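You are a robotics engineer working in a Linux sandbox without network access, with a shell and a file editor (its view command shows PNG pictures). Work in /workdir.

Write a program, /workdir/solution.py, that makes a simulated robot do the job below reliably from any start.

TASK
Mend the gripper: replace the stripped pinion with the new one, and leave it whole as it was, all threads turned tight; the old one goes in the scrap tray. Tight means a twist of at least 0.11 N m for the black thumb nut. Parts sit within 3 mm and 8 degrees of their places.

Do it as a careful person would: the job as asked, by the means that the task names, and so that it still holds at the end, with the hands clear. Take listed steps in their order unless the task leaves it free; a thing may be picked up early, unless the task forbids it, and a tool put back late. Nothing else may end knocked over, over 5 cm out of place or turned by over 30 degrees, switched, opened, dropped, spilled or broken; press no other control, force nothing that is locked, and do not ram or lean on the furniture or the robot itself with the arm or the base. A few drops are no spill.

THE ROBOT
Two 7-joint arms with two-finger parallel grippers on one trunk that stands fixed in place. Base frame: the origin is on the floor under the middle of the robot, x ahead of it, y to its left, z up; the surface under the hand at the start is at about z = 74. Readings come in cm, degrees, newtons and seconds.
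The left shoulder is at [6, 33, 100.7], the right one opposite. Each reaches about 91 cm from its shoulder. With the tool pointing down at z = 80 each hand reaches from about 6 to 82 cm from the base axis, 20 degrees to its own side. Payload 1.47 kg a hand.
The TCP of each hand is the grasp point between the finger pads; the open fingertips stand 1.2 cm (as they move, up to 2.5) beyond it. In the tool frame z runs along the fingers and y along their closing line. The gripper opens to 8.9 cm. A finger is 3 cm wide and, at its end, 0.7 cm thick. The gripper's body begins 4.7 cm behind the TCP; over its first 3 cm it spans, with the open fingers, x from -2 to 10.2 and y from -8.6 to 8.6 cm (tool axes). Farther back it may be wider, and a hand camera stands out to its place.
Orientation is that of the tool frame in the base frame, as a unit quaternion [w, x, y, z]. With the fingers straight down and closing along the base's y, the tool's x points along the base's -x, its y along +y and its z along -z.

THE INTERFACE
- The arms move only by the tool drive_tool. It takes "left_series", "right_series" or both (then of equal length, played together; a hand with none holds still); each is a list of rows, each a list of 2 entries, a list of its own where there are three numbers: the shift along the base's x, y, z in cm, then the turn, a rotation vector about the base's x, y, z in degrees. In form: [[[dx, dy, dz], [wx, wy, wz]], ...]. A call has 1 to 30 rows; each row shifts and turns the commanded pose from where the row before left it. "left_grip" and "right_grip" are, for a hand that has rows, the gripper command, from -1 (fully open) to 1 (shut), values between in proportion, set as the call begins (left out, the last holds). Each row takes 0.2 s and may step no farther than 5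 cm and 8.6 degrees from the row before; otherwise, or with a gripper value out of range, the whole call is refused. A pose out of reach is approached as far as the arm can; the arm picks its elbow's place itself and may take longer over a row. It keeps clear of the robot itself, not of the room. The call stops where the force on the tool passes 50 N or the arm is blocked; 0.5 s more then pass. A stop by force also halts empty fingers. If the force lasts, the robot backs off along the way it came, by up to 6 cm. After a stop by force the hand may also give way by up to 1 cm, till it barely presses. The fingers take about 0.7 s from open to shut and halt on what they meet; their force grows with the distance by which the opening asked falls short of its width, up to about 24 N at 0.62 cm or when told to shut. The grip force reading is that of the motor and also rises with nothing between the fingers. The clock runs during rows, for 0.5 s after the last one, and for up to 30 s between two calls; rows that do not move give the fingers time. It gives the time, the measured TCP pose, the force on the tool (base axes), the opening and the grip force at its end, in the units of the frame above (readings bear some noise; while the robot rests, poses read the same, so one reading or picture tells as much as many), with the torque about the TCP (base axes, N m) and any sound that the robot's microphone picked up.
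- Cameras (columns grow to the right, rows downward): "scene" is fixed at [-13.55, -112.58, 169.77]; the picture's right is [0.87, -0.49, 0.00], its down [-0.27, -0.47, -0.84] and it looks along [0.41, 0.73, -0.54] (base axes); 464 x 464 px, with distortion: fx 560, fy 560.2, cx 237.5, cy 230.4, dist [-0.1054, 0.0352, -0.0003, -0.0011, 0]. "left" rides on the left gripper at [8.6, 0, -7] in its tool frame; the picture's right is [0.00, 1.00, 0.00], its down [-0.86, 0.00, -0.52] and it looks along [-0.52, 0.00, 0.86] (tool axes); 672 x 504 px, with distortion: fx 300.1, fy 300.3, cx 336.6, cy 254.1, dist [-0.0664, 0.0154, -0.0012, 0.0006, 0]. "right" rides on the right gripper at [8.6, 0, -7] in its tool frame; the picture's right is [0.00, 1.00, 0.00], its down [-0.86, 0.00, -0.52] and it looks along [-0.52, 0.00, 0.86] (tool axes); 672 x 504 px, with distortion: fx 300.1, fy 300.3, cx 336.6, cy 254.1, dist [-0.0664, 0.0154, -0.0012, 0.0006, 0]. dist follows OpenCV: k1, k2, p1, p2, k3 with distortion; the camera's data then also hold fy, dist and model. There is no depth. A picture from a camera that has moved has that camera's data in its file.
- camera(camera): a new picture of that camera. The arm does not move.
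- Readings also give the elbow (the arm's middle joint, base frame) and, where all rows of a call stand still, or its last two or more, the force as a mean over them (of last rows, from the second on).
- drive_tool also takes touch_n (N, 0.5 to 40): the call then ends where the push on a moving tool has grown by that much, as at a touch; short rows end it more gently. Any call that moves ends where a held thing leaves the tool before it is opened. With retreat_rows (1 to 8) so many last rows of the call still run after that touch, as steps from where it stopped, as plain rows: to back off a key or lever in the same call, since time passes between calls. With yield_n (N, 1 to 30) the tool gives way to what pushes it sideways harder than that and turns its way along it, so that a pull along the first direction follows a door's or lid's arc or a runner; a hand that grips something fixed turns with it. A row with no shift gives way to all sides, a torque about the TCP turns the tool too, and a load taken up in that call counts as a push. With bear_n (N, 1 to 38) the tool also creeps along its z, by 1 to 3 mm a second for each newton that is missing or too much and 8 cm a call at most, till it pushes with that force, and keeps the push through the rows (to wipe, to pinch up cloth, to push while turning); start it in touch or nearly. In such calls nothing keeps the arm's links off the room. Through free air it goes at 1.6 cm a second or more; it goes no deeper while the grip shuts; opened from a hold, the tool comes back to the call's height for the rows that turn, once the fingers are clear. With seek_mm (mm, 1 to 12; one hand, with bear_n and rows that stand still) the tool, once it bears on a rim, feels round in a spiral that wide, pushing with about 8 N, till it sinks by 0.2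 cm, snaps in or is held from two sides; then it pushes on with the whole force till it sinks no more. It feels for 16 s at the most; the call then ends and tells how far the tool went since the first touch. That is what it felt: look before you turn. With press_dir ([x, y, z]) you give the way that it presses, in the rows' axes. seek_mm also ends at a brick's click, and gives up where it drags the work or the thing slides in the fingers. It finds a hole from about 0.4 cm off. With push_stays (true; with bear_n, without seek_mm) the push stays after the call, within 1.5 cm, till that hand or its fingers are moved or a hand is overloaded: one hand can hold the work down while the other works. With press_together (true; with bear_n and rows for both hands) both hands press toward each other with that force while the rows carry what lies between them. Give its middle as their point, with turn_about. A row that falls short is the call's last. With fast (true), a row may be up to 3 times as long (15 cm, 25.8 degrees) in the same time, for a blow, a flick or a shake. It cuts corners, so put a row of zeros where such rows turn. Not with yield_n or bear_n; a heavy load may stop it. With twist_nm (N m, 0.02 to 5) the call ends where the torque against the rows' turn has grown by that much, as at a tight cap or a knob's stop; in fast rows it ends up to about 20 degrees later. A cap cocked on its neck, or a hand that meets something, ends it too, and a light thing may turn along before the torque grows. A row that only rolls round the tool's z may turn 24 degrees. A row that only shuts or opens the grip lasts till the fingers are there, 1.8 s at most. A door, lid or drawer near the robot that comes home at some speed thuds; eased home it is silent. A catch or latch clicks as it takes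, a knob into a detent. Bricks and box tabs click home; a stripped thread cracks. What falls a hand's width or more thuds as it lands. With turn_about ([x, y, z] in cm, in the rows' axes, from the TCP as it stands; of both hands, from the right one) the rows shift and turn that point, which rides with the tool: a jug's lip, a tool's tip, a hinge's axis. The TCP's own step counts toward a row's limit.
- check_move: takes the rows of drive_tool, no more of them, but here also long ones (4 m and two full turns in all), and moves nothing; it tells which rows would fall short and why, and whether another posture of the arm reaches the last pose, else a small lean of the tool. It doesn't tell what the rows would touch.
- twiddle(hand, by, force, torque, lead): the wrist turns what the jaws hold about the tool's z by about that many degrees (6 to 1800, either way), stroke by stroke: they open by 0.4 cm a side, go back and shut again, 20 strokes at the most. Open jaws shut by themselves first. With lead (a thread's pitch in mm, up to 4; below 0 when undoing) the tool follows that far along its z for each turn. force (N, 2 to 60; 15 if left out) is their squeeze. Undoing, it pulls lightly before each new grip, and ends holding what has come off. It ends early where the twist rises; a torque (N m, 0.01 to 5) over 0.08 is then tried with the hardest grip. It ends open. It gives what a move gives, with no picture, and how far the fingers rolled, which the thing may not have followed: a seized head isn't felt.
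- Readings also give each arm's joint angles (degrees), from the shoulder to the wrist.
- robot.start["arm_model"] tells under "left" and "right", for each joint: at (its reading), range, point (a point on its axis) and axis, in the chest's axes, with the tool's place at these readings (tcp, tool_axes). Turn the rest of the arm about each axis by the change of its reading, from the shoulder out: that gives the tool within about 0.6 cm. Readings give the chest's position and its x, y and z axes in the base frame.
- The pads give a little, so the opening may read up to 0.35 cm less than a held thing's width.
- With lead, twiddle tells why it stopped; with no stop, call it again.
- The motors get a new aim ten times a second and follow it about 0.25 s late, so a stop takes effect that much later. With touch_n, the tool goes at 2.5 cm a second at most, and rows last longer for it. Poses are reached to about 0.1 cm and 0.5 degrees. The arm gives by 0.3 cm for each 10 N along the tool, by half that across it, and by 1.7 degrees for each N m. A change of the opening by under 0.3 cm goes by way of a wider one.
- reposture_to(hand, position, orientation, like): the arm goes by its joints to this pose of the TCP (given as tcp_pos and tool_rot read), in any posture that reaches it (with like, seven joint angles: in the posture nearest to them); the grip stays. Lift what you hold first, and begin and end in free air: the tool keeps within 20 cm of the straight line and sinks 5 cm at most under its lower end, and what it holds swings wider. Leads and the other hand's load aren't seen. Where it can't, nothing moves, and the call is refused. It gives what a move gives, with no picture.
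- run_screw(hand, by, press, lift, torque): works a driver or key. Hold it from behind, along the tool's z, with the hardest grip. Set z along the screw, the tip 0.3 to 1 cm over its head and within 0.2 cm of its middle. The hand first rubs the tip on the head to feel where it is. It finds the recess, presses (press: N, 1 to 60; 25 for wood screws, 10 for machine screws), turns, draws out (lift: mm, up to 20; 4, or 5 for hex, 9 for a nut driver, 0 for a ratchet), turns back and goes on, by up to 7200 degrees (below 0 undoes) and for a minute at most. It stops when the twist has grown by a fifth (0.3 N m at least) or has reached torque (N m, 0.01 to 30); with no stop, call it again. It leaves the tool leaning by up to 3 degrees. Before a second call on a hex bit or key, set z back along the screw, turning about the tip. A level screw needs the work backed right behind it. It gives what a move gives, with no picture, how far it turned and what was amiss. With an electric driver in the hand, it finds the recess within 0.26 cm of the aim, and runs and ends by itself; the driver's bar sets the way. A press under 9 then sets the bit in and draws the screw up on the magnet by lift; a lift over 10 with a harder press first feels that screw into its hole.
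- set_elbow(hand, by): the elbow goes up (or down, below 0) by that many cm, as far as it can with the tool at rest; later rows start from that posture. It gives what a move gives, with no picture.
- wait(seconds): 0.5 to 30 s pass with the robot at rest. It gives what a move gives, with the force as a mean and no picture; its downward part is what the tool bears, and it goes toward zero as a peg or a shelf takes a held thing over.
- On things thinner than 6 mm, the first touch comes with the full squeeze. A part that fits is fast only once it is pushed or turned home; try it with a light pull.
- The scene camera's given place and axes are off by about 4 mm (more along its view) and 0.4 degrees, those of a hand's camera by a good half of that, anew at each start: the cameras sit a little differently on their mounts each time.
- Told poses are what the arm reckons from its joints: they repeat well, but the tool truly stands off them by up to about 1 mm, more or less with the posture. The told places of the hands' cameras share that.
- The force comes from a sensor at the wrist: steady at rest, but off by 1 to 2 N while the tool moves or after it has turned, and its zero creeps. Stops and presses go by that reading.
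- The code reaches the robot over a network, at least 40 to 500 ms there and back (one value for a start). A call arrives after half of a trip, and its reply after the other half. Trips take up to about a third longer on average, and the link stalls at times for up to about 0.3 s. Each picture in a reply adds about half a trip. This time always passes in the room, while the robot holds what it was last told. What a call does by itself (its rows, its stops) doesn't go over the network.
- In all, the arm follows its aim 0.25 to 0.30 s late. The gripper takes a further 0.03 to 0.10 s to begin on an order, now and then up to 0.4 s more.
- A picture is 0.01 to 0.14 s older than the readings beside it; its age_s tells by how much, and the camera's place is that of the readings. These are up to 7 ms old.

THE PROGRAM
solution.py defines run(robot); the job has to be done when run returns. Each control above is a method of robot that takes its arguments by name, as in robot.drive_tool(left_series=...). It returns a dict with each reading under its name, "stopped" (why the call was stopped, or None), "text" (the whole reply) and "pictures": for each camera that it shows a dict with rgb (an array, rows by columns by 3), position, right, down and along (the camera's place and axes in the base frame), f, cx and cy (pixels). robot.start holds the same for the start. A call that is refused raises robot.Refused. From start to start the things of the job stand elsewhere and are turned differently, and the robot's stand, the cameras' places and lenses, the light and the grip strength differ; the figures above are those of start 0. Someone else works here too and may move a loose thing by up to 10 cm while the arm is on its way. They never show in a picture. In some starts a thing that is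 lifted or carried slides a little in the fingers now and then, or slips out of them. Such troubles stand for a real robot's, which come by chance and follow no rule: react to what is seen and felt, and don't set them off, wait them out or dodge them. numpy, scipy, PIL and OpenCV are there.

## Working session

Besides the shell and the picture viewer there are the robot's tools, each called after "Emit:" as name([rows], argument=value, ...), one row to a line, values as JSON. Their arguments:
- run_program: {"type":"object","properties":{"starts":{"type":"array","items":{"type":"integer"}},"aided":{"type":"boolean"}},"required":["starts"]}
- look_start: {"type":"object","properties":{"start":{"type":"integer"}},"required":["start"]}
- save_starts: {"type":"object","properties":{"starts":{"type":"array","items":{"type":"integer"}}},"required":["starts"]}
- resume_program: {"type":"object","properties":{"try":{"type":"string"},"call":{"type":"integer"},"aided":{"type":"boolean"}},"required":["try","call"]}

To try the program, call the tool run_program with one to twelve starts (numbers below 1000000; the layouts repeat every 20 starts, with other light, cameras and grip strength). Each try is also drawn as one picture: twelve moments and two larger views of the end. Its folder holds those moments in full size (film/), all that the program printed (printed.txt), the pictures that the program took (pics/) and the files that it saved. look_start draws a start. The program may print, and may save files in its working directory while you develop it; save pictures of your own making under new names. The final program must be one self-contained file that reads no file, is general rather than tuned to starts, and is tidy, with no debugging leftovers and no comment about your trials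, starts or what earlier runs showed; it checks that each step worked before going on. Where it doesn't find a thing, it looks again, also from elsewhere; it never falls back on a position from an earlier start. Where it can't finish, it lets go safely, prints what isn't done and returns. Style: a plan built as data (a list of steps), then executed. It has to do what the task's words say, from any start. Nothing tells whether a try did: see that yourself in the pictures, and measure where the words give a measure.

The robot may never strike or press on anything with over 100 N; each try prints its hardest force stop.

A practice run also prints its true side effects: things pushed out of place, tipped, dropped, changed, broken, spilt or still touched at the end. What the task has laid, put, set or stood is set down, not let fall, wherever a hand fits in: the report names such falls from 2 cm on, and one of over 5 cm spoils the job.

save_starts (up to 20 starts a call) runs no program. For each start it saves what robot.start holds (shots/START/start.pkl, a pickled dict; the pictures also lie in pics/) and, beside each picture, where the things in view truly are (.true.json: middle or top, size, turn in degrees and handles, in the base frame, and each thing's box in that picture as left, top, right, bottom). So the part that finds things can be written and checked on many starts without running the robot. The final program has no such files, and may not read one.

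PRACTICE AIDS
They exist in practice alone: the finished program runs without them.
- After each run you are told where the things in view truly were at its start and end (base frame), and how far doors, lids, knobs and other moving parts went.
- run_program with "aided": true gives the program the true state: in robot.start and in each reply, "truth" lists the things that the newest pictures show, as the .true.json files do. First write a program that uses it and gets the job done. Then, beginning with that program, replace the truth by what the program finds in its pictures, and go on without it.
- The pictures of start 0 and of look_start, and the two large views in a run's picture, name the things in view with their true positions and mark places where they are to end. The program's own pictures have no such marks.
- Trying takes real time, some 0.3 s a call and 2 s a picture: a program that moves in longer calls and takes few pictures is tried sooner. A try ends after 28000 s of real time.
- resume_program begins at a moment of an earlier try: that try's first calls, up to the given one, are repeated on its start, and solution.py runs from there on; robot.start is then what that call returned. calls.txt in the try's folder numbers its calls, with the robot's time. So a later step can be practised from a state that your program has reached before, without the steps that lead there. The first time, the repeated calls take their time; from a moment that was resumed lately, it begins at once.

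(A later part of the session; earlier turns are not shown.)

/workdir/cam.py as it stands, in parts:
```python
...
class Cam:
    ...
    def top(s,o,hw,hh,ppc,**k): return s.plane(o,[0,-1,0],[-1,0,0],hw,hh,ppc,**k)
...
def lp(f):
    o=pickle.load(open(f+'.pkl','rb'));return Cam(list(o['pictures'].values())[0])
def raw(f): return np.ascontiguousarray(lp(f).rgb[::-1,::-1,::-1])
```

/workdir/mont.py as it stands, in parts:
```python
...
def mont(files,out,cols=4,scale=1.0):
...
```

Emit:
run_program(starts=[1,5,8,11,16,17], aided=true)

```text
start 1: the program ran to its end; ended at 38 s after 22 calls; force stops 0; side effects: none; picture: runs/008_start1/film.png
truly, at the start (base frame, cm): new pinion middle [42.2, 17.2, 76.0], turned 171.0 degrees; grey gear cover middle [48.0, 3.0, 80.6], turned -90.0 degrees; orange gripper finger middle [47.3, -0.4, 83.7], turned -90.0 degrees; black thumb nut middle [50.3, -1.8, 80.8], turned -90.0 degrees; orange gripper finger middle [48.7, 6.4, 83.7], turned 90.0 degrees; black thumb nut middle [45.7, 7.8, 80.8], turned -90.0 degrees; stripped pinion middle [48.0, 2.9, 80.2], turned -90.0 degrees; scrap tray top [46.5, -19.5, 75.2], turned -90.0 degrees; scrap tray middle [46.5, -19.5, 75.9], turned -90.0 degrees; teal gripper body middle [48.0, 3.0, 77.8], turned -90.0 degrees; grey work mat middle [44.5, 3.0, 74.9], turned -90.0 degrees
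truly, at the end (base frame, cm): new pinion middle [42.2, 17.2, 76.0], turned 171.0 degrees; grey gear cover middle [48.0, 3.0, 80.6], turned -90.0 degrees; white toothed rack middle [46.2, 1.7, 80.2], turned -90.0 degrees; white toothed rack middle [49.8, 4.3, 80.2], turned 90.0 degrees; orange gripper finger middle [47.3, -0.4, 83.7], turned -90.0 degrees; black thumb nut middle [50.3, -1.8, 80.8], turned -90.0 degrees; orange gripper finger middle [48.7, 6.4, 83.7], turned 90.0 degrees; black thumb nut middle [45.7, 7.8, 80.8], turned -90.0 degrees; stripped pinion middle [48.0, 2.9, 80.2], turned -90.0 degrees; scrap tray top [46.5, -19.5, 75.2], turned -90.0 degrees; teal gripper body middle [48.0, 3.0, 77.8], turned -90.0 degrees; grey work mat middle [44.5, 3.0, 74.9], turned -90.0 degrees; scrap tray middle [46.5, -19.5, 75.9], turned -90.0 degrees; gripper leaflet middle [77.4, -3.0, 87.3], turned -81.0 degrees

start 5: the program ran to its end; ended at 30 s after 22 calls; force stops 0; side effects: none; picture: runs/008_start5/film.png
truly, at the start (base frame, cm): new pinion middle [57.3, 17.5, 76.0], turned 34.0 degrees; grey gear cover middle [58.0, 8.0, 80.6], turned -90.0 degrees; white toothed rack middle [56.2, 6.7, 80.2], turned -90.0 degrees; orange gripper finger middle [57.3, 4.6, 83.7], turned -90.0 degrees; black thumb nut middle [60.3, 3.2, 80.8], turned -90.0 degrees; orange gripper finger middle [58.7, 11.4, 83.7], turned 90.0 degrees; black thumb nut middle [55.7, 12.8, 80.8], turned -90.0 degrees; stripped pinion middle [58.0, 7.9, 80.2], turned -90.0 degrees; scrap tray top [56.5, -14.5, 75.2], turned -90.0 degrees; scrap tray middle [56.5, -14.5, 75.9], turned -90.0 degrees; teal gripper body middle [58.0, 8.0, 77.8], turned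 -90.0 degrees; grey work mat middle [54.5, 8.0, 74.9], turned -90.0 degrees; gripper leaflet middle [86.6, 15.1, 87.3], turned -84.0 degrees
truly, at the end (base frame, cm): new pinion middle [57.3, 17.5, 76.0], turned 34.0 degrees; grey gear cover middle [58.0, 8.0, 80.6], turned -90.0 degrees; white toothed rack middle [56.2, 6.7, 80.2], turned -90.0 degrees; white toothed rack middle [59.8, 9.3, 80.2], turned 90.0 degrees; orange gripper finger middle [57.3, 4.6, 83.7], turned -90.0 degrees; black thumb nut middle [60.3, 3.2, 80.8], turned -90.0 degrees; orange gripper finger middle [58.7, 11.4, 83.7], turned 90.0 degrees; black thumb nut middle [55.7, 12.8, 80.8], turned -90.0 degrees; stripped pinion middle [58.0, 7.9, 80.2], turned -90.0 degrees; scrap tray top [56.5, -14.5, 75.2], turned -90.0 degrees; teal gripper body middle [58.0, 8.0, 77.8], turned -90.0 degrees; grey work mat middle [54.5, 8.0, 74.9], turned -90.0 degrees; scrap tray middle [56.5, -14.5, 75.9], turned -90.0 degrees; gripper leaflet middle [86.6, 15.1, 87.3], turned -84.0 degrees

start 8: the program ran to its end; ended at 29 s after 22 calls; force stops 0; side effects: none; picture: runs/008_start8/film.png
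truly, at the start (base frame, cm): new pinion middle [49.2, 17.8, 76.0], turned 174.0 degrees; grey gear cover middle [48.0, 8.0, 80.6], turned -90.0 degrees; white toothed rack middle [46.1, 6.7, 80.2], turned -90.0 degrees; orange gripper finger middle [47.3, 4.6, 83.7], turned -90.0 degrees; black thumb nut middle [50.3, 3.2, 80.8], turned -90.0 degrees; orange gripper finger middle [48.7, 11.4, 83.7], turned 90.0 degrees; black thumb nut middle [45.7, 12.8, 80.8], turned -90.0 degrees; stripped pinion middle [48.0, 7.9, 80.2], turned -90.0 degrees; scrap tray top [46.5, -14.5, 75.2], turned -90.0 degrees; scrap tray middle [46.5, -14.5, 75.9], turned -90.0 degrees; teal gripper body middle [48.0, 8.0, 77.8], turned -90.0 degrees; grey work mat middle [44.5, 8.0, 74.9], turned -90.0 degrees; gripper leaflet middle [77.5, 6.1, 87.3], turned -87.0 degrees
truly, at the end (base frame, cm): new pinion middle [49.2, 17.8, 76.0], turned 174.0 degrees; grey gear cover middle [48.0, 8.0, 80.6], turned -90.0 degrees; white toothed rack middle [46.1, 6.7, 80.2], turned -90.0 degrees; white toothed rack middle [49.8, 9.3, 80.2], turned 90.0 degrees; orange gripper finger middle [47.3, 4.6, 83.7], turned -90.0 degrees; black thumb nut middle [50.3, 3.2, 80.8], turned -90.0 degrees; orange gripper finger middle [48.7, 11.4, 83.7], turned 90.0 degrees; black thumb nut middle [45.7, 12.8, 80.8], turned -90.0 degrees; stripped pinion middle [48.0, 7.9, 80.2], turned -90.0 degrees; scrap tray top [46.5, -14.5, 75.2], turned -90.0 degrees; teal gripper body middle [48.0, 8.0, 77.8], turned -90.0 degrees; grey work mat middle [44.5, 8.0, 74.9], turned -90.0 degrees; scrap tray middle [46.5, -14.5, 75.9], turned -90.0 degrees; gripper leaflet middle [77.5, 6.1, 87.3], turned -87.0 degrees

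start 11: the program ran to its end; ended at 34 s after 22 calls; force stops 0; side effects: none; picture: runs/008_start11/film.png
truly, at the start (base frame, cm): new pinion middle [50.5, 3.4, 76.0], turned 32.0 degrees; grey gear cover middle [43.0, 3.0, 80.6], turned -90.0 degrees; white toothed rack middle [41.2, 1.7, 80.2], turned -90.0 degrees; orange gripper finger middle [42.3, -0.4, 83.7], turned -90.0 degrees; black thumb nut middle [45.3, -1.8, 80.8], turned -90.0 degrees; orange gripper finger middle [43.7, 6.4, 83.7], turned 90.0 degrees; black thumb nut middle [40.7, 7.8, 80.8], turned -90.0 degrees; stripped pinion middle [43.0, 2.9, 80.2], turned -90.0 degrees; scrap tray top [31.0, 9.8, 75.2], turned -92.0 degrees; teal gripper body middle [43.0, 3.0, 77.8], turned -90.0 degrees; scrap tray middle [31.0, 9.8, 75.9], turned -92.0 degrees; grey work mat middle [39.5, 3.0, 74.9], turned -90.0 degrees; gripper leaflet middle [74.6, 1.9, 87.3], turned -71.0 degrees
truly, at the end (base frame, cm): new pinion middle [50.5, 3.4, 76.0], turned 32.0 degrees; grey gear cover middle [43.0, 3.0, 80.6], turned -90.0 degrees; white toothed rack middle [41.2, 1.7, 80.2], turned -90.0 degrees; white toothed rack middle [44.8, 4.3, 80.2], turned 90.0 degrees; orange gripper finger middle [42.3, -0.4, 83.7], turned -90.0 degrees; black thumb nut middle [45.3, -1.8, 80.8], turned -90.0 degrees; orange gripper finger middle [43.7, 6.4, 83.7], turned 90.0 degrees; black thumb nut middle [40.7, 7.8, 80.8], turned -90.0 degrees; stripped pinion middle [43.0, 2.9, 80.2], turned -90.0 degrees; scrap tray top [31.0, 9.8, 75.2], turned -92.0 degrees; teal gripper body middle [43.0, 3.0, 77.8], turned -90.0 degrees; grey work mat middle [39.5, 3.0, 74.9], turned -90.0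 degrees; scrap tray middle [31.0, 9.8, 75.9], turned -92.0 degrees; gripper leaflet middle [74.6, 1.9, 87.3], turned -71.0 degrees

start 16: the program ran to its end; ended at 36 s after 22 calls; force stops 0; side effects: none; picture: runs/008_start16/film.png
truly, at the start (base frame, cm): new pinion middle [65.9, -1.8, 76.0], turned 82.0 degrees; grey gear cover middle [58.0, 3.0, 80.6], turned -90.0 degrees; orange gripper finger middle [57.3, -0.4, 83.7], turned -90.0 degrees; black thumb nut middle [60.3, -1.8, 80.8], turned -90.0 degrees; orange gripper finger middle [58.7, 6.4, 83.7], turned 90.0 degrees; black thumb nut middle [55.7, 7.8, 80.8], turned -90.0 degrees; stripped pinion middle [58.0, 2.9, 80.2], turned -90.0 degrees; scrap tray top [56.5, -19.5, 75.2], turned -90.0 degrees; teal gripper body middle [58.0, 3.0, 77.8], turned -90.0 degrees; grey work mat middle [54.5, 3.0, 74.9], turned -90.0 degrees; scrap tray middle [56.5, -19.5, 75.9], turned -90.0 degrees
truly, at the end (base frame, cm): new pinion middle [65.9, -1.8, 76.0], turned 82.0 degrees; grey gear cover middle [58.0, 3.0, 80.6], turned -90.0 degrees; white toothed rack middle [56.2, 1.7, 80.2], turned -90.0 degrees; white toothed rack middle [59.8, 4.3, 80.2], turned 90.0 degrees; orange gripper finger middle [57.3, -0.4, 83.7], turned -90.0 degrees; black thumb nut middle [60.3, -1.8, 80.8], turned -90.0 degrees; orange gripper finger middle [58.7, 6.4, 83.7], turned 90.0 degrees; black thumb nut middle [55.7, 7.8, 80.8], turned -90.0 degrees; stripped pinion middle [58.0, 2.9, 80.2], turned -90.0 degrees; scrap tray top [56.5, -19.5, 75.2], turned -90.0 degrees; teal gripper body middle [58.0, 3.0, 77.8], turned -90.0 degrees; grey work mat middle [54.5, 3.0, 74.9], turned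 -90.0 degrees; scrap tray middle [56.5, -19.5, 75.9], turned -90.0 degrees; gripper leaflet middle [87.5, -2.4, 87.3], turned -97.0 degrees

start 17: the program ran to its end; ended at 35 s after 22 calls; force stops 0; side effects: none; picture: runs/008_start17/film.png
truly, at the start (base frame, cm): new pinion middle [32.0, -7.1, 76.0], turned 117.0 degrees; grey gear cover middle [43.0, -7.0, 80.6], turned -90.0 degrees; white toothed rack middle [41.2, -8.3, 80.2], turned -90.0 degrees; white toothed rack middle [44.9, -5.7, 80.2], turned 90.0 degrees; orange gripper finger middle [42.3, -10.4, 83.7], turned -90.0 degrees; black thumb nut middle [45.3, -11.8, 80.8], turned -90.0 degrees; orange gripper finger middle [43.7, -3.6, 83.7], turned 90.0 degrees; black thumb nut middle [40.7, -2.2, 80.8], turned -90.0 degrees; stripped pinion middle [43.0, -7.1, 80.2], turned -90.0 degrees; scrap tray top [41.5, -29.5, 75.2], turned -90.0 degrees; teal gripper body middle [43.0, -7.0, 77.8], turned -90.0 degrees; scrap tray middle [41.5, -29.5, 75.9], turned -90.0 degrees; grey work mat middle [39.5, -7.0, 74.9], turned -90.0 degrees; gripper leaflet middle [74.1, -16.1, 87.3], turned -97.0 degrees
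truly, at the end (base frame, cm): new pinion middle [32.0, -7.1, 76.0], turned 117.0 degrees; grey gear cover middle [43.0, -7.0, 80.6], turned -90.0 degrees; white toothed rack middle [41.2, -8.3, 80.2], turned -90.0 degrees; white toothed rack middle [44.9, -5.7, 80.2], turned 90.0 degrees; orange gripper finger middle [42.3, -10.4, 83.7], turned -90.0 degrees; black thumb nut middle [45.3, -11.8, 80.8], turned -90.0 degrees; orange gripper finger middle [43.7, -3.6, 83.7], turned 90.0 degrees; black thumb nut middle [40.7, -2.2, 80.8], turned -90.0 degrees; stripped pinion middle [43.0, -7.1, 80.2], turned -90.0 degrees; scrap tray top [41.5, -29.5, 75.2], turned -90.0 degrees; teal gripper body middle [43.0, -7.0, 77.8], turned -90.0 degrees; grey work mat middle [39.5, -7.0, 74.9], turned -90.0 degrees; scrap tray middle [41.5, -29.5, 75.9], turned -90.0 degrees; gripper leaflet middle [74.1, -16.1, 87.3], turned -97.0 degrees
```

```bash
cd /workdir; ls -ld --time-style=full-iso runs/*; tail -qn1 runs/*/calls.txt; cat runs/008*/log.txt runs/01*/log.txt
```

```text
drwxr-xr-x 4 agent agent 4096 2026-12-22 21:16:11.390973503 +0000 runs/002_start0
drwxr-xr-x 4 agent agent 4096 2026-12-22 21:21:31.906987022 +0000 runs/003_start0
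drwxr-xr-x 4 agent agent 4096 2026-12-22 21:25:20.662996671 +0000 runs/004_start8
drwxr-xr-x 4 agent agent 4096 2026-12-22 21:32:32.643014891 +0000 runs/005_start8
drwxr-xr-x 4 agent agent 4096 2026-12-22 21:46:21.239049840 +0000 runs/006_start8
drwxr-xr-x 4 agent agent 4096 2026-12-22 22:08:13.183105175 +0000 runs/007_start8
drwxr-xr-x 4 agent agent 4096 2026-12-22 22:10:31.283111000 +0000 runs/008_start1
drwxr-xr-x 4 agent agent 4096 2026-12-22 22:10:47.339111677 +0000 runs/008_start11
drwxr-xr-x 4 agent agent 4096 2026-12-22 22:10:51.471111851 +0000 runs/008_start16
drwxr-xr-x 4 agent agent 4096 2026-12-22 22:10:29.831110939 +0000 runs/008_start17
drwxr-xr-x 4 agent agent 4096 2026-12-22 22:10:26.835110812 +0000 runs/008_start5
drwxr-xr-x 4 agent agent 4096 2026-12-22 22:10:25.683110764 +0000 runs/008_start8
33 45.9 s camera
85 99.0 s camera
27 44.4 s camera
62 103.5 s camera
142 207.0 s camera
317 425.5 s camera
22 38.0 s camera
22 33.4 s camera
22 35.4 s camera
22 34.9 s camera
22 30.4 s camera
22 28.9 s cameracat: 'runs/008*/log.txt': No such file or directory
cat: 'runs/01*/log.txt': No such file or directory
```

```bash
cd /workdir; python3 -c "
from cam import *;from mont import *
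ims=[]
for s in (1,5,11,16):
    for n in ('left1','left4','right2','right4'): ims.append(raw(f'runs/008_start{s}/'+n)[90:430,166:506])
mont(ims,'v/a.png',4,1.2)
d='runs/005_start8/'
ims=[lp(d+'n2').top([49.2,17.8,75.6],2.5,2.5,100),lp(d+'g3').top([49.2,17.8,75.6],2.5,2.5,100),lp('runs/007_start8/i3').top([48,7.7,79.8],2.5,2.5,100)]
ims+=[cv2.resize(raw(f)[y:y+125,274:399],None,fx=4,fy=4,interpolation=cv2.INTER_CUBIC) for f,y in (('runs/007_start8/m0',130),('runs/007_start8/i5',130),('runs/007_start8/m1',130))]
mont(ims,'v/b.png',3,1)
"
```

```text
(no output)
```

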